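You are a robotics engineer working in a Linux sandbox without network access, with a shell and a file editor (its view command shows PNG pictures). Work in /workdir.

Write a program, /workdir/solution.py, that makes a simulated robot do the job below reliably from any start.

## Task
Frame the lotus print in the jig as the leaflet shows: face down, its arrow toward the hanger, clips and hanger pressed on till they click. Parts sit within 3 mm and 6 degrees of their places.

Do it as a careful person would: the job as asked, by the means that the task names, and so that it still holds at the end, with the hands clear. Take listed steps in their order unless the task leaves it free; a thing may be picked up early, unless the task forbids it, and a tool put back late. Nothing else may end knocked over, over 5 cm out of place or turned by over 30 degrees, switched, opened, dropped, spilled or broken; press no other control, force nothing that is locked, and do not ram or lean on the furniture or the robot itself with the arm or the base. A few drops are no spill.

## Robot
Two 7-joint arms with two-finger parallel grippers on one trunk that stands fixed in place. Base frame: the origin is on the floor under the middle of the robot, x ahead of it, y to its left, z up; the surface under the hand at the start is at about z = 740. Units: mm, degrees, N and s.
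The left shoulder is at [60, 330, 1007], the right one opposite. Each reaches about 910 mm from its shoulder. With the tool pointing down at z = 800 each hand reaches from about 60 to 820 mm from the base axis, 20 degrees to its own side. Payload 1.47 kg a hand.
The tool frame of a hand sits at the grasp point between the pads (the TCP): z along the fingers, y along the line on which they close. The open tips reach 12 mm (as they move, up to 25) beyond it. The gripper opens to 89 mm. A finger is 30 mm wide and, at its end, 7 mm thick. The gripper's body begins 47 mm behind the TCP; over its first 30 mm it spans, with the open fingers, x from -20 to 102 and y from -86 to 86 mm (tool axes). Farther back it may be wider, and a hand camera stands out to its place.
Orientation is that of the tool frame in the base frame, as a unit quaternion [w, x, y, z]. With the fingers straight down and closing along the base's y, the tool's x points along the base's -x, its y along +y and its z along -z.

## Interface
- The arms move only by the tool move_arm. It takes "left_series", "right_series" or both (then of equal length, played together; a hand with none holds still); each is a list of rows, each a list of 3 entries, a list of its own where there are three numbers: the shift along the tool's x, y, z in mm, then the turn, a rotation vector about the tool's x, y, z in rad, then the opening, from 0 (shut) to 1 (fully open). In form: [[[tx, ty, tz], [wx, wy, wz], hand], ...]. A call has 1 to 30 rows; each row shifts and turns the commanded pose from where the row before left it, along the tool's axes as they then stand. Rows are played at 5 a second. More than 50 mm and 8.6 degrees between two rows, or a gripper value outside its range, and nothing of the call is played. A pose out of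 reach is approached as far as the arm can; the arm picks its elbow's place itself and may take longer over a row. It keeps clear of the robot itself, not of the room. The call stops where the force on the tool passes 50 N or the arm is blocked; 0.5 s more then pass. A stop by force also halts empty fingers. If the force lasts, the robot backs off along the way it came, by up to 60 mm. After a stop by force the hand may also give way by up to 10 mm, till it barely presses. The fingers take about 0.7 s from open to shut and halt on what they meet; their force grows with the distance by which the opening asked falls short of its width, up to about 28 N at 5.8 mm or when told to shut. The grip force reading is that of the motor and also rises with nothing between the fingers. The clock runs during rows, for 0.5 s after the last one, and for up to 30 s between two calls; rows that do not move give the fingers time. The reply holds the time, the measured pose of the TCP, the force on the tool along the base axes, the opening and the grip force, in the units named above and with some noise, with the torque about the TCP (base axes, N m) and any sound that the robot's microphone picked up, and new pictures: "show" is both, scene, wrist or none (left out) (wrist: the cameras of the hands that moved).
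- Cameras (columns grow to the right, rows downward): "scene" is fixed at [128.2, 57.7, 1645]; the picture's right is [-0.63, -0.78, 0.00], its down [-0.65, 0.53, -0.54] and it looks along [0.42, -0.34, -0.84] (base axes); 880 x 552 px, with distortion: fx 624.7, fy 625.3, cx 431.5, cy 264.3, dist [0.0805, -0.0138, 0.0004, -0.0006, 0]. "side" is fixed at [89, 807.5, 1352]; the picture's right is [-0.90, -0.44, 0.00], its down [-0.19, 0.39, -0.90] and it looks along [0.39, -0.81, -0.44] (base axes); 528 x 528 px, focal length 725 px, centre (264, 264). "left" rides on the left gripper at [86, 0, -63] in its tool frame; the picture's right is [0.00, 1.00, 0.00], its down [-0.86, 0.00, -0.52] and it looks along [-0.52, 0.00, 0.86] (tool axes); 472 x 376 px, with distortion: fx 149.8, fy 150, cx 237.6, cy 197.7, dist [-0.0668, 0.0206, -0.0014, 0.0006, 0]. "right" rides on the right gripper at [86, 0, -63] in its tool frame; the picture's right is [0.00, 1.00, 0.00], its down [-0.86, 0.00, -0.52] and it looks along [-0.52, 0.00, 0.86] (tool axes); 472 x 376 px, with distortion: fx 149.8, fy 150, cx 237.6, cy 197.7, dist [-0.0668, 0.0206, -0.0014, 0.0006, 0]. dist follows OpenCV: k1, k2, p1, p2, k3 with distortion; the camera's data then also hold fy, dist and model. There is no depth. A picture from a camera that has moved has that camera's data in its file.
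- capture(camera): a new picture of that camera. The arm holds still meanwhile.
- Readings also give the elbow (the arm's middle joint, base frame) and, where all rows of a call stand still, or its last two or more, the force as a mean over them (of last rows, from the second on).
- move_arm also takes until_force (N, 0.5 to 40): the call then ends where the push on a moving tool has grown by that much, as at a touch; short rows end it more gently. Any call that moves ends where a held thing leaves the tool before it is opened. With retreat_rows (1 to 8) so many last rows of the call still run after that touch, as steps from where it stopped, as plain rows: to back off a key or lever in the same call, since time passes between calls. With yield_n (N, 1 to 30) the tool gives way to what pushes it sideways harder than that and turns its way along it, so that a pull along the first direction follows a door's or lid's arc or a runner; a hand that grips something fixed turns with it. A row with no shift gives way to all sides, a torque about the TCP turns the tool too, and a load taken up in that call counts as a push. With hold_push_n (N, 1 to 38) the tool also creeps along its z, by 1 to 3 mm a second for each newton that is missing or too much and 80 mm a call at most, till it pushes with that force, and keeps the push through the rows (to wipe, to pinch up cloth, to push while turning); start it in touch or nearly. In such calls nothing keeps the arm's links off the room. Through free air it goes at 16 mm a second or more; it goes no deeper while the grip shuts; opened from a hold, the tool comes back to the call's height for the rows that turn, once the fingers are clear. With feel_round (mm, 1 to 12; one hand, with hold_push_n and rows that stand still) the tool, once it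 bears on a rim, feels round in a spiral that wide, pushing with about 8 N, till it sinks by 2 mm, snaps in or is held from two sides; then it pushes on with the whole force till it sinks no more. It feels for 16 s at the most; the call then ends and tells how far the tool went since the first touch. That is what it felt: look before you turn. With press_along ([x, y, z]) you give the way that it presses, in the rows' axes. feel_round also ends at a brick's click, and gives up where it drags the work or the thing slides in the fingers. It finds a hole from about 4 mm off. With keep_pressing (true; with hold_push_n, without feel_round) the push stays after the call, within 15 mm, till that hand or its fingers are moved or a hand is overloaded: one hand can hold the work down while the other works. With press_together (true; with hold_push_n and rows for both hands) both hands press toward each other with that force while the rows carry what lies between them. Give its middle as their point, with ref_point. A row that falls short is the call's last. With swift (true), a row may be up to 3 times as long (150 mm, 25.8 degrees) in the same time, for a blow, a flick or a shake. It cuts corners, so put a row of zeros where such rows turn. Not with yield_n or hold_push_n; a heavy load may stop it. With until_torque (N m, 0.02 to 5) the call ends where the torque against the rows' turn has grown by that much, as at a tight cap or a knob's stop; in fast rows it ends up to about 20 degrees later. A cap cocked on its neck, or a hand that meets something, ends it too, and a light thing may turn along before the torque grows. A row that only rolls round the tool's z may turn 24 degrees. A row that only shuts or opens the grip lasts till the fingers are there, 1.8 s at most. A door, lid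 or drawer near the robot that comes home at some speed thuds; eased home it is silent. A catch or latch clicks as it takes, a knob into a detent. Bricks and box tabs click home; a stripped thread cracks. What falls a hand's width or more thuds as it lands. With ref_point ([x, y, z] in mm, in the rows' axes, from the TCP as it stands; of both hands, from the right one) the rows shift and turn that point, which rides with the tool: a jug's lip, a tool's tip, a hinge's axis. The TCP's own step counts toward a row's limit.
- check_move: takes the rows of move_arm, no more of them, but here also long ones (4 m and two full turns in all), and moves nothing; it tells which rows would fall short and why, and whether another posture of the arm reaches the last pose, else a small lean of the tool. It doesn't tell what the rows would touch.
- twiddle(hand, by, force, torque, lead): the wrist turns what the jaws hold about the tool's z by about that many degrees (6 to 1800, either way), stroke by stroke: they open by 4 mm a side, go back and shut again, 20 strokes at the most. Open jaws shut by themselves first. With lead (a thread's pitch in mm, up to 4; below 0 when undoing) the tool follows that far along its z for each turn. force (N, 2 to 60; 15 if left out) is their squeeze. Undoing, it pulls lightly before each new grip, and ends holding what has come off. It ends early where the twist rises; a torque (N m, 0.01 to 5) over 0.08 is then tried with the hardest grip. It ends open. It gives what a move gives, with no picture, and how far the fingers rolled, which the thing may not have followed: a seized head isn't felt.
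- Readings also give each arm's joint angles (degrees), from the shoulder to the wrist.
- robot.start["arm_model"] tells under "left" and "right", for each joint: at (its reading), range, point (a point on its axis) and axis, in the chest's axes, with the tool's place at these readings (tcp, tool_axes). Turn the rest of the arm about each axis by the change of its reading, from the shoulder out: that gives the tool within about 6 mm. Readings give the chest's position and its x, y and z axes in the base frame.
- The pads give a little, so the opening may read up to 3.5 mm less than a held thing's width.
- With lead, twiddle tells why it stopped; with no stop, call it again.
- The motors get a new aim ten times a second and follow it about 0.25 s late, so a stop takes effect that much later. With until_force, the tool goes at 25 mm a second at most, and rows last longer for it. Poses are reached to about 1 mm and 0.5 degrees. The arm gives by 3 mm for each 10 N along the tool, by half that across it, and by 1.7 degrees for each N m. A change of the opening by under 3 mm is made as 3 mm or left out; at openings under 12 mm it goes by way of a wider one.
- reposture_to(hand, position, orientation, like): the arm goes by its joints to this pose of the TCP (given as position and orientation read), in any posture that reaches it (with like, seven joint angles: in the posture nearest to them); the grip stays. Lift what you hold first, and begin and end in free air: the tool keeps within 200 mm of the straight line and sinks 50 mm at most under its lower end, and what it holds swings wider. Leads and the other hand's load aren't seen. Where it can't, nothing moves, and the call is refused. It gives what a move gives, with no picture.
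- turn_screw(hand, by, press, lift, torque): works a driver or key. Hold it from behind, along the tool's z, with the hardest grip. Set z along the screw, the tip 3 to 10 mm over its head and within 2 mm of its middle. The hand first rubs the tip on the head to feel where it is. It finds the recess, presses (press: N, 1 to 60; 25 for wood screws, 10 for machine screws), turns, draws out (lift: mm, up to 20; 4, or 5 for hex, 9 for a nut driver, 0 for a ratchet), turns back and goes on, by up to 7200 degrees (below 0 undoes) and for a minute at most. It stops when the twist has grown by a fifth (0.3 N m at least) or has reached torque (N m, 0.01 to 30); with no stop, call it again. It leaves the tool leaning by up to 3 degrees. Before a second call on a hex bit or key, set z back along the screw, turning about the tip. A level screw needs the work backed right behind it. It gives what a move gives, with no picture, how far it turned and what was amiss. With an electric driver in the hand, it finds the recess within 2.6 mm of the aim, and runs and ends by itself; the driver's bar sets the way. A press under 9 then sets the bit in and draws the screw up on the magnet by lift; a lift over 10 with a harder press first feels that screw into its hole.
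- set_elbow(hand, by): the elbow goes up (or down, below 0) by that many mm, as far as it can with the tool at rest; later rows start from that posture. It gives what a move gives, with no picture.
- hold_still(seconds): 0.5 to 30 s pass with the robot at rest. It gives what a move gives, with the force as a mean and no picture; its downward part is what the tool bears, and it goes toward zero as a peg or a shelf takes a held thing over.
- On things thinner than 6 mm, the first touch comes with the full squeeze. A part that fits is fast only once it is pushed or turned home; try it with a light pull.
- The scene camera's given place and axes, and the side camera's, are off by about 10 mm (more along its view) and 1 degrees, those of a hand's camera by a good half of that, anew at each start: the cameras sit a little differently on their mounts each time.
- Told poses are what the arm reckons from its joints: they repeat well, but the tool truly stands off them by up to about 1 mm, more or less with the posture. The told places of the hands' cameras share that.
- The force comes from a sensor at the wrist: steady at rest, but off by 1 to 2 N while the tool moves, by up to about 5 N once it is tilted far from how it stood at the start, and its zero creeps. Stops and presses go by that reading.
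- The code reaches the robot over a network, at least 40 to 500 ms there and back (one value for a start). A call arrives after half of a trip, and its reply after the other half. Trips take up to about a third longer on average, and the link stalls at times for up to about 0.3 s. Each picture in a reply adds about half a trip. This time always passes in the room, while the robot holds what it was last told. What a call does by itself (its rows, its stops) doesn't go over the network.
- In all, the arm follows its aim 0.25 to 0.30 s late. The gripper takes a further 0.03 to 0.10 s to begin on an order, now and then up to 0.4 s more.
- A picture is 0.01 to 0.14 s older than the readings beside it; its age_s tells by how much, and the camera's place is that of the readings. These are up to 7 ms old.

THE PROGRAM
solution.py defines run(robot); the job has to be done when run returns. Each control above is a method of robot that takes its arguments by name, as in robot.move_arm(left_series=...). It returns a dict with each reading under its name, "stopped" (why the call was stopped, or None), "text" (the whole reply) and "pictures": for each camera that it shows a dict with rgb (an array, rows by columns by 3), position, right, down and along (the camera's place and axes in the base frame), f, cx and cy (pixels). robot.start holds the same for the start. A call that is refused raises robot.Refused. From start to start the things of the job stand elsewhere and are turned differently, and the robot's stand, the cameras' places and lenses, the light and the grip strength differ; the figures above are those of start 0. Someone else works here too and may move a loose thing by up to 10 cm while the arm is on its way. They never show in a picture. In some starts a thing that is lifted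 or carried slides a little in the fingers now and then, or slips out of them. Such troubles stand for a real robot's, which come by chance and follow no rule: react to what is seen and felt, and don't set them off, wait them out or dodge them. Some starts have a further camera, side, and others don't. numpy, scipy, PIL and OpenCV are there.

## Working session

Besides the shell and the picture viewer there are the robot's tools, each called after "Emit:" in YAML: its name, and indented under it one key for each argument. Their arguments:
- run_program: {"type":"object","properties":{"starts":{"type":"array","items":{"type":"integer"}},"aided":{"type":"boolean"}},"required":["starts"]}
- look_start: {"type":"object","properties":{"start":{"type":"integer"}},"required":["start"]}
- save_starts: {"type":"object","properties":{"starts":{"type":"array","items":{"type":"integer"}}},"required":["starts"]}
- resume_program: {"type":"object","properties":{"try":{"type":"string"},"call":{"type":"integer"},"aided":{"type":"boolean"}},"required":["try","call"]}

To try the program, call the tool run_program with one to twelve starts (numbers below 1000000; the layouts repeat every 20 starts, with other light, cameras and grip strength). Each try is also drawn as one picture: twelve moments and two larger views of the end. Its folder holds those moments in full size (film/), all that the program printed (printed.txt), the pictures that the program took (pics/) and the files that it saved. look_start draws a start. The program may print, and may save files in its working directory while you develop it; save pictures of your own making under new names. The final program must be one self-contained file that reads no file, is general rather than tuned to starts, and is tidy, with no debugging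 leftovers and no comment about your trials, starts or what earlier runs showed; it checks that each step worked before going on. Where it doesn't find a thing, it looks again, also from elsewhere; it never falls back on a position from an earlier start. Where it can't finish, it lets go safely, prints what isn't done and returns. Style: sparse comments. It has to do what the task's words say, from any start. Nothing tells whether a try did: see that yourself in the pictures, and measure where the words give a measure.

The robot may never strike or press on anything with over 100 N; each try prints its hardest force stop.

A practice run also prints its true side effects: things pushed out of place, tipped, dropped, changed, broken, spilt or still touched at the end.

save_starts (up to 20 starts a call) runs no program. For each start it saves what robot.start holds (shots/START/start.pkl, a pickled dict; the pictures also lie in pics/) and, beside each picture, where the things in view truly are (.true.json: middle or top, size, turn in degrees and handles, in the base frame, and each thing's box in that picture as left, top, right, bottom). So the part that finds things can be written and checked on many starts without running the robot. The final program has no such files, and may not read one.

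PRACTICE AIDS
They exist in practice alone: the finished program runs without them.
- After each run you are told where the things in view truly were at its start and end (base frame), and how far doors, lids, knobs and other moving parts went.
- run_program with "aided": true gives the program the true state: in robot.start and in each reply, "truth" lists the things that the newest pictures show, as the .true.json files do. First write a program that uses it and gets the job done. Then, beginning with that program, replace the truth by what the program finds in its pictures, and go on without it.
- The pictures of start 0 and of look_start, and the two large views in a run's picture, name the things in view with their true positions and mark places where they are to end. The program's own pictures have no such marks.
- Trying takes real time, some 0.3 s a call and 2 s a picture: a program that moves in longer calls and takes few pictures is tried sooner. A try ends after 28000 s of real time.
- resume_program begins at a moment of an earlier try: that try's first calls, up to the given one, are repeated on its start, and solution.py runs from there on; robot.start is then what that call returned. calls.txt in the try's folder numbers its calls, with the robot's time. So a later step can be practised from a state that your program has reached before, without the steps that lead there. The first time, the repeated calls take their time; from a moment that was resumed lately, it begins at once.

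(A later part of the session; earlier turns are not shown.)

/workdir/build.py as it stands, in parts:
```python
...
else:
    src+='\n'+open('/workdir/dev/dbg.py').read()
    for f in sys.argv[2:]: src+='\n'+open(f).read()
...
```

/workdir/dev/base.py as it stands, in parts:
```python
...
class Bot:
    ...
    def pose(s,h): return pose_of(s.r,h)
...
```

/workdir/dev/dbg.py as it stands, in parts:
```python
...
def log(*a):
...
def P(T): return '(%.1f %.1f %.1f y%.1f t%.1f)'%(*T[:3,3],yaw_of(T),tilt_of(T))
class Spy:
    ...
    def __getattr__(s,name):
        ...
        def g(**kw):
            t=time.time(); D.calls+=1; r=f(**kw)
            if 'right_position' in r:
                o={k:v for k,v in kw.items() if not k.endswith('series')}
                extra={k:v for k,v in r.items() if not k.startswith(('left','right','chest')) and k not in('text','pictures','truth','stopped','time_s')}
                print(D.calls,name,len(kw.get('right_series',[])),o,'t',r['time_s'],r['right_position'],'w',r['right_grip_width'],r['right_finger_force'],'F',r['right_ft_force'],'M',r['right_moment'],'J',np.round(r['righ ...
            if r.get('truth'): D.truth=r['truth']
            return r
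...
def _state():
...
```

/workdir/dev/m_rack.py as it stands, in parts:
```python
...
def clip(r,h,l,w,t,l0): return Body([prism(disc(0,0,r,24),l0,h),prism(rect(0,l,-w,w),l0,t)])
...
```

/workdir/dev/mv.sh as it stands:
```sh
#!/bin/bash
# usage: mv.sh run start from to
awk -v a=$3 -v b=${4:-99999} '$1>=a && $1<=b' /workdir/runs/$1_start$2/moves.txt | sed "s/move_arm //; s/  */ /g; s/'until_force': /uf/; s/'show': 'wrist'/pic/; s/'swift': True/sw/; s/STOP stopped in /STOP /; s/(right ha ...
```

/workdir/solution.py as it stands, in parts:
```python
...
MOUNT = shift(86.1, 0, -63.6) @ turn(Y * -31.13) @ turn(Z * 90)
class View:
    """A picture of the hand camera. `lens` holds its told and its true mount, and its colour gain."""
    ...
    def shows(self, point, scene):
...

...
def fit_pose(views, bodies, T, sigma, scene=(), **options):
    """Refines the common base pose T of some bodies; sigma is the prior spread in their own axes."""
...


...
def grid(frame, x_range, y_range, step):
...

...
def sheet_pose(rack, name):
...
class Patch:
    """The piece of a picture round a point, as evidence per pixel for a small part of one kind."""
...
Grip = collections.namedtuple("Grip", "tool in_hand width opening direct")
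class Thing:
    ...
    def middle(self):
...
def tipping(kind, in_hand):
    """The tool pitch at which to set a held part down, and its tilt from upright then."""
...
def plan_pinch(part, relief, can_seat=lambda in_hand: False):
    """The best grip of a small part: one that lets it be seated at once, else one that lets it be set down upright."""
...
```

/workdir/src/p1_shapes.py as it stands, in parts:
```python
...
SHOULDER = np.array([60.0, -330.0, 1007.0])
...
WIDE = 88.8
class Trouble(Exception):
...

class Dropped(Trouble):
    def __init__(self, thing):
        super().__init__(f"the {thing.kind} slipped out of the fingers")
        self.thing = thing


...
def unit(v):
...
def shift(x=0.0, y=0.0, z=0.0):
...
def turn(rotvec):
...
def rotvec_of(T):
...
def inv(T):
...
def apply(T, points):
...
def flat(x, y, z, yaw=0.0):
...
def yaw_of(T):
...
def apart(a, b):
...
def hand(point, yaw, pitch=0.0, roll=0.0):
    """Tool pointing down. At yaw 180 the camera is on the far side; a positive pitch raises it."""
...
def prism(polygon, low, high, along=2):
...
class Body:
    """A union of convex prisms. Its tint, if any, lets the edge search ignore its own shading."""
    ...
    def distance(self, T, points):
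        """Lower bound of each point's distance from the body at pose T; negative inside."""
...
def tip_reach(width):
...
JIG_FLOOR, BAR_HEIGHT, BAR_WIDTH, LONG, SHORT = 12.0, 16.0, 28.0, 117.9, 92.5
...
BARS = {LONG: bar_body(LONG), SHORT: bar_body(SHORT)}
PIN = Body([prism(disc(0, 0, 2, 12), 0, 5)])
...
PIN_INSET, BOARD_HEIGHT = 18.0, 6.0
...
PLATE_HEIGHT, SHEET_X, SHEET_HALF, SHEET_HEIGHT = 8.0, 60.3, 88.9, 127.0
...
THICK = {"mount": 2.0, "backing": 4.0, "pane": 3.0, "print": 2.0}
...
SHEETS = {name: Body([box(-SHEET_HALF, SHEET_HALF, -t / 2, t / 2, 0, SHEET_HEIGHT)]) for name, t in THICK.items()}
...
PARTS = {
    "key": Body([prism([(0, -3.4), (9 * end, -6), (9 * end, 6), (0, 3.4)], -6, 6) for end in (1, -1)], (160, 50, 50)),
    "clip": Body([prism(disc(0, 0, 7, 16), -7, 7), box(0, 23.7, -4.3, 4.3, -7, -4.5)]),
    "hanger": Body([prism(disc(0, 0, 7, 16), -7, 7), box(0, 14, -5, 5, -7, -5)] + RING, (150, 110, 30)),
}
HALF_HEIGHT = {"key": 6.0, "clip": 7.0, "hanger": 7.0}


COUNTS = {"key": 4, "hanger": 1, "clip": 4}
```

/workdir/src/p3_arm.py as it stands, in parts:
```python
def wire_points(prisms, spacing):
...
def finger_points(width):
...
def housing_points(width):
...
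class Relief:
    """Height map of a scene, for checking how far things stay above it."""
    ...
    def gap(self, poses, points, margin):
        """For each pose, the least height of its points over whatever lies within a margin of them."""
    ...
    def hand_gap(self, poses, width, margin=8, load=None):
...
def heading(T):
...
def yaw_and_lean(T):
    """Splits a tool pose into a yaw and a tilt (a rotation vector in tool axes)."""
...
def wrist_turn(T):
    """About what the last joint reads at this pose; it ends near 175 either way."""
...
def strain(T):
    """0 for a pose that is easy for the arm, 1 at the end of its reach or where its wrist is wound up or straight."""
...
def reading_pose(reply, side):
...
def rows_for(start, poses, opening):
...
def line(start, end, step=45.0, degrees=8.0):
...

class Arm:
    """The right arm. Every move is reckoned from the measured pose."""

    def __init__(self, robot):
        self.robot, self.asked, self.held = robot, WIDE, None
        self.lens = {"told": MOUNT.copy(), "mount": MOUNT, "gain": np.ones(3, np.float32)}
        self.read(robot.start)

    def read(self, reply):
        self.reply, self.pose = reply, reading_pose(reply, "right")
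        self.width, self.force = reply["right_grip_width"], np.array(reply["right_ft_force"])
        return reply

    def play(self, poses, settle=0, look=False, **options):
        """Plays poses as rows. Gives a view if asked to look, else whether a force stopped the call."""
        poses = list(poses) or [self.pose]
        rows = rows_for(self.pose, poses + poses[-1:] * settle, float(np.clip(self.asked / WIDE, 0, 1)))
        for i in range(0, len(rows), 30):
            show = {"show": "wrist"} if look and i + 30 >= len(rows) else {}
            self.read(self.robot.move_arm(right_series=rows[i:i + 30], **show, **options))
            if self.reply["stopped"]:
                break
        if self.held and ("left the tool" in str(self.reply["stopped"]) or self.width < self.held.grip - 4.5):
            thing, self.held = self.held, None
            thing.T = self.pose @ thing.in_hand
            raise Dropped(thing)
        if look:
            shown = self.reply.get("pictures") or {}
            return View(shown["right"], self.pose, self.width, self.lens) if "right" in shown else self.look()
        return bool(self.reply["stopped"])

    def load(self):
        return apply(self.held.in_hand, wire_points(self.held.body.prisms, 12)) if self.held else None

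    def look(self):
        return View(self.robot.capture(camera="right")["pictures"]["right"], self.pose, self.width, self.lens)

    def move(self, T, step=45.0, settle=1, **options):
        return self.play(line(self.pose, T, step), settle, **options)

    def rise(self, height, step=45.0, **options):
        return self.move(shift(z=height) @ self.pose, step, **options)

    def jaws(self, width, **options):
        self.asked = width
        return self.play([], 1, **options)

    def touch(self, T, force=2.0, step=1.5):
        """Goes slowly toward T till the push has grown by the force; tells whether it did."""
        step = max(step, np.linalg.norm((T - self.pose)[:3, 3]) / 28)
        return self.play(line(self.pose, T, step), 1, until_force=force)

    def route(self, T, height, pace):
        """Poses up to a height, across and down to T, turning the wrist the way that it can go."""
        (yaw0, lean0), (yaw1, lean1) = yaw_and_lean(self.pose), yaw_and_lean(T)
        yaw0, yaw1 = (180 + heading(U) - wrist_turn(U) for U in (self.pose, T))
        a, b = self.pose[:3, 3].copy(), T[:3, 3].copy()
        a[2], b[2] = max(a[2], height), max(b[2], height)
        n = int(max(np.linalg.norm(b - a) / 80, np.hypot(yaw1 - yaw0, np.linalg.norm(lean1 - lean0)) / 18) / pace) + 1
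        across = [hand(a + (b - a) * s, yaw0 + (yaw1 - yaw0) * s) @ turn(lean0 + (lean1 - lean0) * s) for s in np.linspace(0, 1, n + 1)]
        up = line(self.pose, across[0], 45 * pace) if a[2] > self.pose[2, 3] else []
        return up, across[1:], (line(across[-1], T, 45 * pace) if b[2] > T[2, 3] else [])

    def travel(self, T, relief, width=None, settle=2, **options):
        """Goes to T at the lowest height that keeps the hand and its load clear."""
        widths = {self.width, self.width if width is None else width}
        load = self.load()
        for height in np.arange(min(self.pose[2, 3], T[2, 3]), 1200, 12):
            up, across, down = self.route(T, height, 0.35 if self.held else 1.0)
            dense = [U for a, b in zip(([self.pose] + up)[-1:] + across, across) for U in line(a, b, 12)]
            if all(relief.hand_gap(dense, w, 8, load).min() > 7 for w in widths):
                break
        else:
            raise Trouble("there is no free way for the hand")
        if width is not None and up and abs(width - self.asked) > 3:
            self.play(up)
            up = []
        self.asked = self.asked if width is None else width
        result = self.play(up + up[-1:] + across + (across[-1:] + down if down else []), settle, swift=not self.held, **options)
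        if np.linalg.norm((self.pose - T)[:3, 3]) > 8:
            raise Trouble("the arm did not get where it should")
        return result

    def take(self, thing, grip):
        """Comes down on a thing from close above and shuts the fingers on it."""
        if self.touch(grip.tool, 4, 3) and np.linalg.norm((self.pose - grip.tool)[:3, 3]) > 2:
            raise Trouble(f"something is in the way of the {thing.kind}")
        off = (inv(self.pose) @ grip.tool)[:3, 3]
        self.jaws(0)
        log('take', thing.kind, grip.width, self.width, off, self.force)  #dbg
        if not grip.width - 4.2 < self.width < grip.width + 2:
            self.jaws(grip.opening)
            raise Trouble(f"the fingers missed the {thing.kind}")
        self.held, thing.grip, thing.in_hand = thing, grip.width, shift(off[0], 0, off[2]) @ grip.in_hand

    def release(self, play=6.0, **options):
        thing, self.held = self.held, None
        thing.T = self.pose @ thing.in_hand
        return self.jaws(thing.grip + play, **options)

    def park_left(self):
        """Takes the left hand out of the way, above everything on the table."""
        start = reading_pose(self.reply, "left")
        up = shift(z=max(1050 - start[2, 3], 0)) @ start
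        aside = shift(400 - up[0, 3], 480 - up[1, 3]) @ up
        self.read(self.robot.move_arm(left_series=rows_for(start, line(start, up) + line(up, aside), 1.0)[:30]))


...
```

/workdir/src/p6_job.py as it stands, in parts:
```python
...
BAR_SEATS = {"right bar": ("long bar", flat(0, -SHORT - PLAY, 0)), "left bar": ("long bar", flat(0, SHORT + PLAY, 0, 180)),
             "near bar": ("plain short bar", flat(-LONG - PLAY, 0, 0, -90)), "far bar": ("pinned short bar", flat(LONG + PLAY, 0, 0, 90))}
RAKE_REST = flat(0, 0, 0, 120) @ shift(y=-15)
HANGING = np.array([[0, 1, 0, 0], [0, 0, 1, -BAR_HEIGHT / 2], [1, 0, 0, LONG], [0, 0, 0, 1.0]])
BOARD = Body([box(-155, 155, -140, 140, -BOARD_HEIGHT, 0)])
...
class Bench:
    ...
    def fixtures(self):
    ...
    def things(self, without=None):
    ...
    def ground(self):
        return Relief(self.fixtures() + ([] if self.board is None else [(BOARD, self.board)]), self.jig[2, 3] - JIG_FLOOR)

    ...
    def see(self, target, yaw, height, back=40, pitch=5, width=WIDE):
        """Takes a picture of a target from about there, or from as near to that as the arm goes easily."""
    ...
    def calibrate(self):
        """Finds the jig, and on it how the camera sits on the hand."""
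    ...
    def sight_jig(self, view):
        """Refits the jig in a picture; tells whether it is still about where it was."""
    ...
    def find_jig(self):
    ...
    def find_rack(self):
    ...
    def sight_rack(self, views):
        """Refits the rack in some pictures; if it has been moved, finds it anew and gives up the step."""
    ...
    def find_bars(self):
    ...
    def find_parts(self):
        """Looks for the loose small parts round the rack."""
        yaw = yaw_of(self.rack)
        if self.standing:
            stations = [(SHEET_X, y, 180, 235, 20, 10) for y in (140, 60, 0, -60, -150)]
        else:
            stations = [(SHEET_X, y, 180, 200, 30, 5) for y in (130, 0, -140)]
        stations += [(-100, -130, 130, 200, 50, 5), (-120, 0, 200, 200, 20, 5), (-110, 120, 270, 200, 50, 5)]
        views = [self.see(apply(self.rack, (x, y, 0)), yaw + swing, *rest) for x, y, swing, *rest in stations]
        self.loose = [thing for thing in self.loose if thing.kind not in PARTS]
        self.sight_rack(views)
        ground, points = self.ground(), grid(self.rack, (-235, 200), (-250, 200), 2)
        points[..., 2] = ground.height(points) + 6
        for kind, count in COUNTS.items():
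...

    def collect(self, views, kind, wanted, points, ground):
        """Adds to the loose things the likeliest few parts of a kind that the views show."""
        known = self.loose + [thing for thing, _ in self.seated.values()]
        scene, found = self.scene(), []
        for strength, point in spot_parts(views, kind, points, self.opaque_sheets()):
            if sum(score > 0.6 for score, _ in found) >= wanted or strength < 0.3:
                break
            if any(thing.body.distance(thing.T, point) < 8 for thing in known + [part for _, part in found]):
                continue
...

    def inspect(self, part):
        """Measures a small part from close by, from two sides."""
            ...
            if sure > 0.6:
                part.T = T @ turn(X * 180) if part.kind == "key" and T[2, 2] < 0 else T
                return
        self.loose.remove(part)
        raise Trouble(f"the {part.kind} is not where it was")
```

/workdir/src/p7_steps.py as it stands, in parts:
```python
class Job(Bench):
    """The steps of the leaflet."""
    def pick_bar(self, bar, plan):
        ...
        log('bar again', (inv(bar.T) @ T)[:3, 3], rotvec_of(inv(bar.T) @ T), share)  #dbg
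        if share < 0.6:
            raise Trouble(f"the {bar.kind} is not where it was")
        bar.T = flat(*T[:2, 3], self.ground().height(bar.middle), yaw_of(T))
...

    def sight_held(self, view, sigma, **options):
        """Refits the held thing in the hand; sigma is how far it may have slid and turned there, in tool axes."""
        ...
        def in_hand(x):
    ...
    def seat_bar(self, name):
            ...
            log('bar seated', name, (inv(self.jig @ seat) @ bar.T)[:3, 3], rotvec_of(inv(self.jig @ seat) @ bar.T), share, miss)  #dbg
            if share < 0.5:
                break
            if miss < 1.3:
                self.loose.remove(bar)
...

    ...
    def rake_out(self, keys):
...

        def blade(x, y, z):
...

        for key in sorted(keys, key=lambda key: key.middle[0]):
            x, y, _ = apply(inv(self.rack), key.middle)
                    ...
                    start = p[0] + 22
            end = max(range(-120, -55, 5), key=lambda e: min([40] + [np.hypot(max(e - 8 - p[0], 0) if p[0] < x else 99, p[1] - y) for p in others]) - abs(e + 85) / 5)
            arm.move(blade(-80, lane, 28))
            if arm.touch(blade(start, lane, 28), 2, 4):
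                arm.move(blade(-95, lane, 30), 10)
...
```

```bash
cd /workdir && python3 - <<'E'
p='src/p3_arm.py'; s=open(p).read()
a=s.index('class Arm:'); b=s.index('    def park_left')
s=s[:a]+'''class Arm:
    """The right arm. Every move is reckoned from the measured pose."""

    def __init__(self, robot):
        self.robot, self.asked, self.held, self.clicked = robot, WIDE, None, False
        self.lens = {"told": MOUNT.copy(), "mount": MOUNT, "gain": np.ones(3, np.float32)}
        self.read(robot.start)

    def read(self, reply):
        self.reply, self.pose = reply, reading_pose(reply, "right")
        self.width, self.force = reply["right_grip_width"], np.array(reply["right_ft_force"])
        self.clicked |= "click" in reply.get("text", "")
        if self.held and ("left the tool" in str(reply["stopped"]) or self.width < max(self.held.grip - 4.5, self.held.grip / 3)):
            thing, self.held = self.held, None
            thing.T = self.pose @ thing.in_hand
            raise Dropped(thing)

    def call(self, control, **arguments):
        try:
            self.read(getattr(self.robot, control)(**arguments))
        except self.robot.Refused as refusal:
            raise Trouble(f"{control} was refused: {refusal}") from None

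    def play(self, poses, settle=0, look=False, **options):
        """Plays poses as rows. Gives a view if asked to look, else whether a force stopped the call."""
        poses = list(poses) or [self.pose]
        rows = rows_for(self.pose, poses + poses[-1:] * settle, float(np.clip(self.asked / WIDE, 0, 1)))
        for i in range(0, len(rows), 30):
            show = {"show": "wrist"} if look and i + 30 >= len(rows) else {}
            self.call("move_arm", right_series=rows[i:i + 30], **show, **options)
            if self.reply["stopped"]:
                break
        if look:
            shown = self.reply.get("pictures") or {}
            return View(shown["right"], self.pose, self.width, self.lens) if "right" in shown else self.look()
        return bool(self.reply["stopped"])

    def load(self):
        return apply(self.held.in_hand, wire_points(self.held.body.prisms, 12)) if self.held else None

    def look(self):
        return View(self.robot.capture(camera="right")["pictures"]["right"], self.pose, self.width, self.lens)

    def move(self, T, step=45.0, settle=1, **options):
        return self.play(line(self.pose, T, step), settle, **options)

    def rise(self, height, step=45.0, **options):
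        return self.move(shift(z=height) @ self.pose, step, **options)

    def jaws(self, width, **options):
        self.asked = width
        return self.play([], 1, **options)

    def touch(self, T, force=2.0, step=1.5):
        """Goes slowly toward T till the push has grown by the force; tells whether it did."""
        step = max(step, np.linalg.norm((T - self.pose)[:3, 3]) / 28)
        return self.play(line(self.pose, T, step), 1, until_force=force)

    def press(self, force, rows=4, **options):
        """Pushes straight down with a force."""
        return self.play([], rows - 1, hold_push_n=force, press_along=(-self.pose[2, :3]).tolist(), **options)

    def route(self, T, height, pace):
        """Poses up to a height, across and down to T. The wrist turns the way that it can go, and far only while upright."""
        (yaw0, lean0), (yaw1, lean1) = yaw_and_lean(self.pose), yaw_and_lean(T)
        yaw0 += 360 * round((180 + heading(self.pose) - self.reply["right_joint angles"][6] - yaw0) / 360)
        yaw1 += 360 * round((180 + heading(T) - wrist_turn(T) - yaw1) / 360)
        a, b = np.r_[self.pose[:2, 3], max(self.pose[2, 3], height), yaw0, lean0], np.r_[T[:2, 3], max(T[2, 3], height), yaw1, lean1]
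        upright = [np.r_[c[:4], 0, 0, 0] for c in (a, b) if np.linalg.norm(c[4:]) > 20 and abs(yaw1 - yaw0) > 25]
        stops = [a]
        for c in upright + [b]:
            n = int(max(np.linalg.norm((c - stops[-1])[:3]) / 90, np.linalg.norm((c - stops[-1])[3:]) / 18) / pace) + 1
            stops += list(np.linspace(stops[-1], c, n + 1)[1:])
        across = [hand(c[:3], c[3]) @ turn(c[4:]) for c in stops]
        up = line(self.pose, across[0], 45 * pace) if a[2] > self.pose[2, 3] else []
        return up, across[1:], (line(across[-1], T, 45 * pace) if b[2] > T[2, 3] else [])

    def raise_elbow(self):
        reach = unit(apply(self.pose, -330 * Z) - SHOULDER)
        elbow = np.array(self.reply["right_elbow"]) - SHOULDER
        if abs(unit(elbow - elbow @ reach * reach) @ unit(np.cross(Z, reach))) > 0.5:
            self.call("set_elbow", hand="right", by=250)

    def unwind(self):
        """Brings the arm back to its usual posture, high over the table."""
        self.rise(max(1080 - self.pose[2, 3], 0), 20)
        self.move(shift(*(np.array([450, -280, 1080]) - self.pose[:3, 3])) @ self.pose, 25)
        self.call("reposture_to", hand="right", position=[450, -280, 1080], orientation=[0, 1, 0, 0], like=[0, -15, 0, 115, 0, 80, 5])

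    def travel(self, T, relief, width=None, settle=2, **options):
        """Goes to T at the lowest height that keeps the hand and its load clear."""
        widths, load = {self.width, self.width if width is None else width}, self.load()
        for again in False, True:
            if again or self.reply["right_joint angles"][5] < 0:
                self.unwind()
            elif relief.hand_gap(self.pose, self.width, 3, load) > 4:
                self.raise_elbow()
            for height in np.arange(min(self.pose[2, 3], T[2, 3]), 1200, 12):
                up, across, down = self.route(T, height, 0.42 if self.held else 1.0)
                dense = [U for a, b in zip(([self.pose] + up)[-1:] + across, across) for U in line(a, b, 12)]
                if all(relief.hand_gap(dense, w, 8, load).min() > 7 for w in widths):
                    break
            else:
                raise Trouble("there is no free way for the hand")
            if width is not None and up and abs(width - self.asked) > 3:
                self.play(up)
                up = []
            self.asked = self.asked if width is None else width
            result = self.play(up + up[-1:] + across + (across[-1:] + down if down else []), settle, swift=not self.held, **options)
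            if np.linalg.norm((self.pose - T)[:3, 3]) < 8 and np.linalg.norm(rotvec_of(inv(T) @ self.pose)) < 4:
                return result
        raise Trouble("the arm does not get where it should")

    def take(self, thing, grip):
        """Comes down on a thing from close above and shuts the fingers on it."""
        if self.touch(grip.tool, 4, 3) and np.linalg.norm((self.pose - grip.tool)[:3, 3]) > 2:
            raise Trouble(f"something is in the way of the {thing.kind}")
        self.jaws(0)
        off = (inv(self.pose) @ grip.tool)[:3, 3]
        log('take', thing.kind, grip.width, self.width, off, self.force)  #dbg
        if not max(grip.width - 4.2, grip.width / 3) < self.width < grip.width + 2:
            self.jaws(grip.opening)
            raise Trouble(f"the fingers missed the {thing.kind}")
        self.held, thing.grip, thing.in_hand = thing, grip.width, shift(off[0], 0, off[2]) @ grip.in_hand

    def release(self, play=6.0, **options):
        thing, self.held = self.held, None
        thing.T = self.pose @ thing.in_hand
        return self.jaws(thing.grip + play, **options)

'''+s[b:]
s=s.replace('''        self.read(self.robot.move_arm(left_series=rows_for(start, line(start, up) + line(up, aside), 1.0)[:30]))''','''        self.call("move_arm", left_series=rows_for(start, line(start, up) + line(up, aside), 1.0)[:30])''')
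open(p,'w').write(s)

p='src/p1_shapes.py'; s=open(p).read()
s=s.replace('''HALF_HEIGHT = {"key": 6.0, "clip": 7.0, "hanger": 7.0}


COUNTS = {"key": 4, "hanger": 1, "clip": 4}
''','''HALF_HEIGHT = {"key": 6.0, "clip": 7.0, "hanger": 7.0}
COUNTS = {"key": 4, "hanger": 1, "clip": 4}
POCKET = Body([prism([(0, -4.1), (9.8 * end, -6.8), (9.8 * end, 6.8), (0, 4.1)], -0.1, 0) for end in (1, -1)])

''')
open(p,'w').write(s)

p='src/p6_job.py'; s=open(p).read()
s=s.replace('''RAKE_REST = flat(0, 0, 0, 120) @ shift(y=-15)''','''CORNERS = {"near right": (-1, -1), "near left": (-1, 1), "far right": (1, -1), "far left": (1, 1)}
PART_SEATS = {f"{name} key": ("key", flat(x * (LONG - 14), y * (SHORT - 14), BAR_HEIGHT - 6, -45 * x * y)) for name, (x, y) in CORNERS.items()}
PART_SEATS |= {f"{name} clip": ("clip", flat(x * 45, y * (SHORT - PIN_INSET), BAR_HEIGHT + 7, -90 * y)) for name, (x, y) in CORNERS.items()}
PART_SEATS["hanger"] = "hanger", flat(LONG - PIN_INSET, 0, BAR_HEIGHT + 7)
LAYERS = ("pane", "mount", "print", "backing")
LIP, REBATE_X, REBATE_Y = 4.0, LONG - BAR_WIDTH, SHORT - BAR_WIDTH
RAKE_REST = flat(0, 0, 0, 110) @ shift(y=-15)''')
s=s.replace('''        return Relief(self.fixtures() + ([] if self.board is None else [(BOARD, self.board)]), self.jig[2, 3] - JIG_FLOOR)''',
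'''        """All that a loose thing may lie on."""
        scene = self.fixtures() + [(thing.body, self.jig @ seat) for thing, seat in self.seated.values() if thing.kind not in PARTS]
        return Relief(scene + ([] if self.board is None else [(BOARD, self.board)]), self.jig[2, 3] - JIG_FLOOR)''')
a=s.index('        self.loose = [thing for thing in self.loose if thing.kind not in PARTS]\n        self.sight_rack(views)'); b=s.index('    def collect')
s=s[:a]+'''        self.loose = [thing for thing in self.loose if thing.kind not in PARTS or apply(inv(self.rack), thing.middle)[1] > 200]
        self.sight_rack(views)
        for kind in COUNTS:
            self.collect(views, kind, grid(self.rack, (-235, 200), (-250, 200), 2))

    def look_round(self, place, kind):
        """Looks for a small part that has gone astray near a place."""
        place = np.r_[place[:2], self.jig[2, 3]]
        views = [self.see(place, yaw, height, 50, 5) for yaw, height in ((130, 210), (230, 210), (290, 260))]
        self.collect(views, kind, grid(shift(*place), (-160, 160), (-160, 160), 2))

'''+s[b:]
s=s.replace('''    def collect(self, views, kind, wanted, points, ground):
        """Adds to the loose things the likeliest few parts of a kind that the views show."""
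        known = self.loose + [thing for thing, _ in self.seated.values()]
        scene, found = self.scene(), []
''','''    def collect(self, views, kind, points):
        """Adds to the loose things the likeliest parts of a kind that the views show, as many as are missing."""
        known = self.loose + [thing for thing, _ in self.seated.values()]
        wanted = COUNTS[kind] - sum(thing.kind == kind for thing in known)
        scene, ground, found = self.scene(), self.ground(), []
        points[..., 2] = ground.height(points) + 6
''')
s=s.replace('''            if any(thing.body.distance(thing.T, point) < 8 for thing in known + [part for _, part in found]):''','''            if any(thing.kind in PARTS and thing.body.distance(thing.T, point) < 8 for thing in known + [part for _, part in found]):''')
s=s.replace('''                part.T = T @ turn(X * 180) if part.kind == "key" and T[2, 2] < 0 else T
                return
        self.loose.remove(part)
        raise Trouble(f"the {part.kind} is not where it was")''','''                part.T = T @ turn(X * 180) if part.kind == "key" and T[2, 2] < 0 else T
                return views
        raise Lost(part)''')
open(p,'w').write(s)

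p='src/p1_shapes.py'; s=open(p).read()
s=s.replace('''class Dropped(Trouble):
    def __init__(self, thing):
        super().__init__(f"the {thing.kind} slipped out of the fingers")
        self.thing = thing
''','''class Lost(Trouble):
    def __init__(self, thing, how="is not where it was"):
        super().__init__(f"the {thing.kind} {how}")
        self.thing = thing
''')
open(p,'w').write(s)
p='src/p3_arm.py'; s=open(p).read()
s=s.replace('raise Dropped(thing)','raise Lost(thing, "slipped out of the fingers")')
open(p,'w').write(s)

p='src/p7_steps.py'; s=open(p).read()
s=s.replace('''        if share < 0.6:
            raise Trouble(f"the {bar.kind} is not where it was")''','''        if share < 0.45:
            raise Lost(bar)''')
s=s.replace('''            if share < 0.5:
                break
            if miss < 1.3:''','''            if share < 0.4:
                raise Lost(bar)
            if miss < 2.2:''')
s=s.replace('''        for key in sorted(keys, key=lambda key: key.middle[0]):''','''        keys = sorted(keys, key=lambda key: key.middle[0])
        for key in keys:''')
s=s.replace('''            end = max(range(-120, -55, 5), key=lambda e: min([40] + [np.hypot(max(e - 8 - p[0], 0) if p[0] < x else 99, p[1] - y) for p in others]) - abs(e + 85) / 5)
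''','''            behind = sum(abs(apply(inv(self.rack), other.middle)[1] - lane) < 30 for other in keys[keys.index(key) + 1:])
            end = -80 - 28 * behind
''')
s=s.replace('''            arm.move(blade(-80, lane, 28))
''','''            arm.move(blade(-60, lane, 28), 20)
''')
s+='''
    def set_down(self):
        """Lays the held small part on the empty board, as near to upright as the wrist can tip it."""
        arm, part = self.arm, self.arm.held
        relief, options = self.relief(), []
        pitch, _ = tipping(part.kind, part.in_hand)
        points = np.r_[arm.load(), finger_points(part.grip), finger_points(part.grip + 10)]
        for x, y, yaw in itertools.product((-70, -20, 30), (-50, 0), range(0, 360, 20)):
            spot, T = apply(self.board, (x, y, 0)), hand((0, 0, 0), yaw, pitch)
            T = shift(*(spot - apply(T, part.in_hand[:3, 3]))[:2], spot[2] - apply(T, points)[:, 2].min()) @ T
            crowd = sum(apart(thing.middle, spot) < 45 for thing in self.loose if thing is not part)
            if relief.gap(T, housing_points(part.grip + 10), 8) > 3:
                options.append((crowd + max(strain(T), strain(shift(z=40) @ T)) + apart(spot, SHOULDER) / 1000 + abs(wrist_turn(T)) / 900, T))
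        if not options:
            raise Trouble(f"there is no room to lay the {part.kind} down")
        T = min(options, key=lambda item: item[0])[1]
        arm.travel(shift(z=14) @ T, relief, settle=0)
        arm.touch(shift(z=-4) @ T, 1.5, 2)
        log('set down', part.kind, pitch, _, arm.pose[2, 3] - T[2, 3], arm.force)  #dbg
        arm.release(12)
        arm.rise(25, 8)
        self.loose.remove(part)
        self.loose.insert(0, part)

    def seat_poses(self, part, in_hand, seat, relief):
        """The easy tool poses, best first, that have a held part at its seat."""
        poses = [self.jig @ seat @ turn(Z * flip) @ inv(in_hand) for flip in ((0, 180) if part.kind == "key" else (0,))]
        return sorted((T for T in poses if strain(T) < 0.8 and relief.gap(T, housing_points(26), 4) > 0), key=strain)

    def choose(self, kind, plan):
        """A loose part of a kind that can be gripped, or else a part that is in the way of one."""
        for look in None, self.find_parts, lambda: self.look_round(self.jig[:3, 3], kind), lambda: self.look_round(self.board[:3, 3], kind):
            if look:
                look()
            wanted = [part for part in self.loose if part.kind == kind]
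            beside = [part for part in self.loose if part.kind in PARTS and part.kind != kind and any(apart(part.middle, other.middle) < 45 for other in wanted)]
            for part in wanted + beside:
                if plan(part):
                    return part
            if wanted and look:
                raise Trouble(f"no {kind} can be reached")
        raise Trouble(f"no {kind} is to be found")

    def fetch(self, kind, seat):
        """Gets a part into the hand so that it can go to its seat, setting it upright on the board first if need be."""
        arm = self.arm

        def plan(part):
            relief = self.relief(part)
            return plan_pinch(part, relief, lambda in_hand: part.kind == kind and self.seat_poses(part, in_hand, seat, relief))

        for _ in range(7):
            part = self.choose(kind, plan)
            views = self.inspect(part)
            grip = plan(part)
            if grip is None:
                continue
            view = arm.travel(grip.tool @ shift(z=-30), self.relief(), grip.opening, look=True)
            if view.shows(part.middle, self.scene(part)):
                evidence, area = Patch(view, part.kind, part.middle, self.scene(part)).evidence(part.T)
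                log('last look', part.kind, evidence / (area + 1), area)  #dbg
                if evidence < 0.1 * area:
                    raise Lost(part)
            arm.take(part, grip)
            arm.move(arm.pose @ shift(z=-30), 12, 0)
            if grip.direct:
                return part
            self.set_down()
        raise Trouble(f"no {kind} comes to lie so that it can be gripped")

    def sight_seat(self, view, kind, seat):
        """The seat of a part, as a picture shows its pocket or pin."""
        body, mark = (POCKET, shift(z=6)) if kind == "key" else (PIN, shift(z=-7))
        T, share, tried = fit_pose([view], [body], self.jig @ seat @ mark, [1.5, 1.5, 0.05, 0.01, 0.01, 1], self.things(), spacing=1.5)
        log('seat', kind, (inv(self.jig @ seat) @ T @ inv(mark))[:3, 3], yaw_of(inv(self.jig @ seat) @ T), share, tried)  #dbg
        return inv(self.jig) @ T @ inv(mark) if share > 0.5 and tried > 8 else seat

    def start_part(self, seat):
        """Starts the held part in its pocket or on its pin and lets go; gives the seat as it was seen."""
        arm, part = self.arm, self.arm.held
        entry, hover = (12, 32) if part.kind == "key" else (5, 34)
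        for _ in range(4):
            poses = self.seat_poses(part, part.in_hand, seat, self.relief())
            if not poses:
                break
            view = arm.travel(shift(z=hover) @ poses[0], self.relief(), look=True)
            if not self.sight_jig(view):
                self.find_jig()
                continue
            if not self.sight_held(view, [2, 0.5, 0.7, 1, 4, 2], spacing=1.5):
                break
            seen = self.sight_seat(view, part.kind, seat)
            goal = min((self.jig @ seen @ turn(Z * flip) @ inv(part.in_hand) for flip in (0, 180)), key=lambda T: np.linalg.norm(rotvec_of(inv(arm.pose) @ T)))
            arm.move(shift(z=entry + 6) @ goal, 10)
            arm.touch(goal, 3, 1.5)
            log('start', part.kind, (arm.pose - goal)[:3, 3], arm.force)  #dbg
            if arm.pose[2, 3] > goal[2, 3] + entry - 2.5:
                arm.press(12, feel_round=3)
                log('felt', part.kind, (arm.pose - goal)[:3, 3], arm.force, arm.reply['stopped'])  #dbg
            if arm.pose[2, 3] < goal[2, 3] + entry - 2.5:
                arm.release(7)
                arm.rise(25, 10)
                return seen
        self.set_down()
        raise Trouble(f"the {part.kind} does not find its place")

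    def feel_height(self, point, yaw=180, force=2.0, above=14):
        """Lowers the shut fingers on a point of the jig; gives the height over its floor at which they touch."""
        T = self.jig @ hand(np.asarray(point) + Z * tip_reach(0), yaw)
        self.arm.travel(shift(z=above) @ T, self.relief(), 0, 1)
        self.arm.touch(shift(z=-4) @ T, force, 1.5)
        return point[2] + self.arm.pose[2, 3] - T[2, 3]

    def seat_part(self, name):
        arm, (kind, seat) = self.arm, PART_SEATS[name]
        part = arm.held or self.fetch(kind, seat)
        seen = self.start_part(seat)
        part.T = self.jig @ seen
        top = apply(seen, (0, 0, HALF_HEIGHT[kind]))
        first = self.feel_height(top, 180, above=16)
        arm.press(30, 8)
        height = apply(inv(self.jig) @ arm.pose, (0, 0, tip_reach(0)))[2]
        log('pressed', name, first - top[2], height - top[2], arm.force, arm.clicked)  #dbg
        arm.rise(30, 15)
        view = self.see(part.middle, 180, 120, 20, 0)
        self.sight_jig(view)
        T, share, tried = fit_pose([view], [part.body], self.jig @ seen, [1, 1, 0.5, 0.5, 0.5, 4], self.scene(part), spacing=1.5)
        log('seated', name, (inv(self.jig @ seat) @ T)[:3, 3], rotvec_of(inv(self.jig @ seat) @ T), share, tried)  #dbg
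        self.loose.remove(part)
        self.seated[name] = part, seen

    def pick_sheet(self, name):
        arm, sheet = self.arm, Thing(name, SHEETS[name], None)
        G = hand((0, 0, SHEET_HEIGHT - 13 + tip_reach(THICK[name])), 180)
        self.sight_rack([arm.travel(shift(z=45) @ sheet_pose(self.rack, name) @ G, self.relief(), 44, look=True)])
        arm.move(shift(z=18) @ sheet_pose(self.rack, name) @ G)
        arm.take(sheet, Grip(sheet_pose(self.rack, name) @ G, inv(G), THICK[name], 44, True))
        self.standing.remove(name)
        arm.rise(30, 8)
        return sheet

    def lay_sheet(self, name):
        """Stands a sheet in the rebate, one corner first, and lets it down on one finger."""
        arm, thick = self.arm, THICK[name]
        sheet = arm.held or self.pick_sheet(name)
        level = LIP + sum(THICK[layer] for layer in LAYERS[:LAYERS.index(name)])

        def standing(corner, dip=0.0, lean=0.0):
            return self.jig @ shift(*corner) @ turn(X * -lean) @ turn(Y * -dip) @ shift(SHEET_HALF) @ inv(sheet.in_hand)

        def corner():
            return apply(inv(self.jig) @ arm.pose @ sheet.in_hand, (-SHEET_HALF, 0, 0))

        x, y = 9 - REBATE_X, 9 - REBATE_Y
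        while not self.sight_jig(arm.travel(standing((x, y, BAR_HEIGHT + 16), 7), self.relief(), look=True)):
            self.find_jig()
        arm.move(standing((x, y, level + 9), 7), 8, 0)
        arm.touch(standing((x, y, level - 7), 7), 1.5, 1)
        floor = corner()[2]
        log('sheet corner', name, corner() - (x, y, level), arm.force, arm.reply['right_moment'])  #dbg
        arm.move(standing((x - 2, y, floor + 1.5), 7))
        found = arm.touch(standing((x - 17, y, floor + 1.5), 7), 1.5, 0.8)
        log('sheet wall', found, corner() - (-REBATE_X, y, level), arm.force, arm.reply['right_moment'])  #dbg
        x = corner()[0] + 1.2 - (BAR_HEIGHT - level - 1.5) * np.tan(np.radians(7))
        arm.play([standing((x, y, floor + 1.5), dip) for dip in (5.5, 4, 2.5)])
        found = arm.play([standing((x, y, floor + 1.5), dip) for dip in np.arange(2, -4, -0.4)], until_force=1.2)
        D = inv(self.jig) @ arm.pose @ sheet.in_hand
        dip = np.degrees(np.arcsin(D[2, 0])) + 0.5
        log('sheet level', found, dip, corner() - (-REBATE_X, y, level), arm.force, arm.reply['right_moment'])  #dbg
        arm.play([standing((x, y - 1, floor + 1.5 + thick * lean / 120), dip, lean) for lean in np.linspace(0, 35, 8)[1:]], 1)
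        found = arm.touch(standing((x, y - 13, floor + 0.7 + thick * 0.29), dip, 35), 1.5, 0.8)
        foot = corner()
        log('sheet foot', found, foot - (-REBATE_X, -REBATE_Y, level), arm.force, arm.reply['right_moment'])  #dbg
        arm.held = None
        for width in 14, 26, 40:
            arm.jaws(width)
        finger = (0, -20, tip_reach(40))
        tip = apply(inv(self.jig) @ arm.pose, finger)
        angles = np.linspace(np.arctan2(tip[2] - level, tip[1] + REBATE_Y), np.arcsin((BAR_HEIGHT + 6.5 - level) / 112), 9)[1:]
        way = [(tip[0], 112 * np.cos(a) - REBATE_Y, level + 112 * np.sin(a)) for a in angles]
        way += [(tip[0], y, way[-1][2]) for y in np.linspace(way[-1][1], REBATE_Y + 12, 9)[1:]]
        arm.play([shift(*self.jig[:3, :3] @ (point - tip)) @ arm.pose for point in way], 1, look=True)
        arm.rise(30)
        self.seated[name] = sheet, shift(0, -SHEET_HEIGHT / 2, level + thick / 2) @ turn(X * -90)
        for y in REBATE_Y - 11, 11 - REBATE_Y:
            log('sheet height', name, y, self.feel_height((0, y, level + thick), above=BAR_HEIGHT + 12 - level - thick) - level - thick)  #dbg
        self.see(self.jig[:3, 3], 180, 200, 0, 0)

    def recover(self, trouble):
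        if not self.arm.held:
            self.arm.move(self.arm.pose @ shift(z=-35), 15)
        if isinstance(trouble, Lost):
            thing = trouble.thing
            if thing.kind in PARTS:
                self.loose.remove(thing)
                self.look_round(thing.middle, thing.kind)
            elif thing.kind in SHEETS:
                raise trouble
            else:
                self.find_bars()

    def attempt(self, step, *arguments):
        """Does a step, with a few more tries after a trouble; tells whether it is done."""
        trouble = None
        for _ in range(5):
            try:
                if trouble:
                    self.recover(trouble)
                step(*arguments)
                return True
            except Trouble as error:
                trouble = error
                print(*arguments, error)
                log(traceback.format_exc())  #dbg
        return False
'''
open(p,'w').write(s)

p='dev/dbg.py'; s=open(p).read()
s=s.replace("""            if r.get('truth')""","""            if D.calls==3 or 'click' in r.get('text','') or kw.get('feel_round'): print('   TEXT',[l for l in r['text'].splitlines() if not l.startswith(('left','right','chest','truth'))][:6] if D.calls>3 else '',file=D.cf,flush=True)
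            if r.get('truth')""")
s+='''
_play=Arm.play
def _play2(self,poses,settle=0,look=False,**o):
    poses=list(poses); r=_play(self,poses,settle,look,**o)
    if poses and not self.reply['stopped']: print('   ERR',D.calls,settle,(self.pose-poses[-1])[:3,3].round(2),rotvec_of(inv(poses[-1])@self.pose).round(2),file=D.cf)
    return r
Arm.play=_play2
def ckpt(job,name):
    st=_state(); st['calls']=D.calls+getattr(D,'base',0); st['asked']=job.arm.asked
    os.makedirs('ckpt',exist_ok=True); pickle.dump(st,open('ckpt/%s.pkl'%name.replace(' ','_'),'wb')); log('CKPT',name,st['calls'])
def _thing(k,T=None,ih=None):
    t=Thing(k,PARTS[k] if k in PARTS else SHEETS[k] if k in SHEETS else BARS[LONG if k=='long bar' else SHORT],T); t.in_hand=ih; return t
def restore(job,path):
    st=pickle.load(open(path,'rb')); job.jig,job.rack,job.board,job.standing=st['jig'],st['rack'],st['board'],st['standing']
    job.arm.lens.update(st['lens']); job.loose=[_thing(*a) for a in st['loose']]; job.seated={k:(_thing(kind,job.jig@s),s) for k,(kind,s) in st['seated'].items()}
    job.arm.asked=st['asked']; D.base=st['calls']
'''
open(p,'w').write(s)
E
cat > dev/r3.py <<'E'
RESUME=None
def run(robot):
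    job=Job(robot)
    try:
        if RESUME: restore(job,RESUME)
        else:
            job.arm.park_left(); job.calibrate(); job.find_rack(); job.find_bars(); job.find_parts()
            log('found',[(t.kind,P(t.T)) for t in job.loose]); ckpt(job,'rake')
            job.attempt(job.free_keys)
        steps=[(job.seat_bar,n) for n in BAR_SEATS]+[(job.seat_part,n) for n in PART_SEATS if 'key' in n]+[(job.lay_sheet,n) for n in LAYERS]+[(job.seat_part,n) for n in PART_SEATS if 'key' not in n]
        for f,n in steps:
            if n in job.seated: continue
            ckpt(job,n)
            if n=='near right clip': job.find_parts()
            if not job.attempt(f,n) and 'key' not in n: break
    except Exception as e:
        log(traceback.format_exc()); print(repr(e))
    job.arm.held=None; job.arm.look(); job.arm.rise(80,look=True)
    log('real',time.time()-D.t0)
E
sed -i 's/^awk -v a=\$3 -v b=\${4:-99999} .\$1>=a && \$1<=b./awk -v a=$3 -v b=${4:-99999} '"'"'\/^[0-9]\/{n=$1} n>=a \&\& n<=b \&\& !\/ERR\/'"'"'/' dev/mv.sh; cat dev/mv.sh; python3 build.py dev dev/r3.py; python3 -m pyflakes solution.py 2>/dev/null | head
```

```text
#!/bin/bash
# usage: mv.sh run start from to
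awk -v a=$3 -v b=${4:-99999} '/^[0-9]/{n=$1} n>=a && n<=b && !/ERR/' /workdir/runs/$1_start$2/moves.txt | sed "s/move_arm //; s/  */ /g; s/'until_force': /uf/; s/'show': 'wrist'/pic/; s/'swift': True/sw/; s/STOP stopped in /STOP /; s/(right hand): //; s/the force on the tool changed by as much as was asked.*/touch/; s/, / /g" | cut -c1-${W:-230}
dev 1693 lines
```

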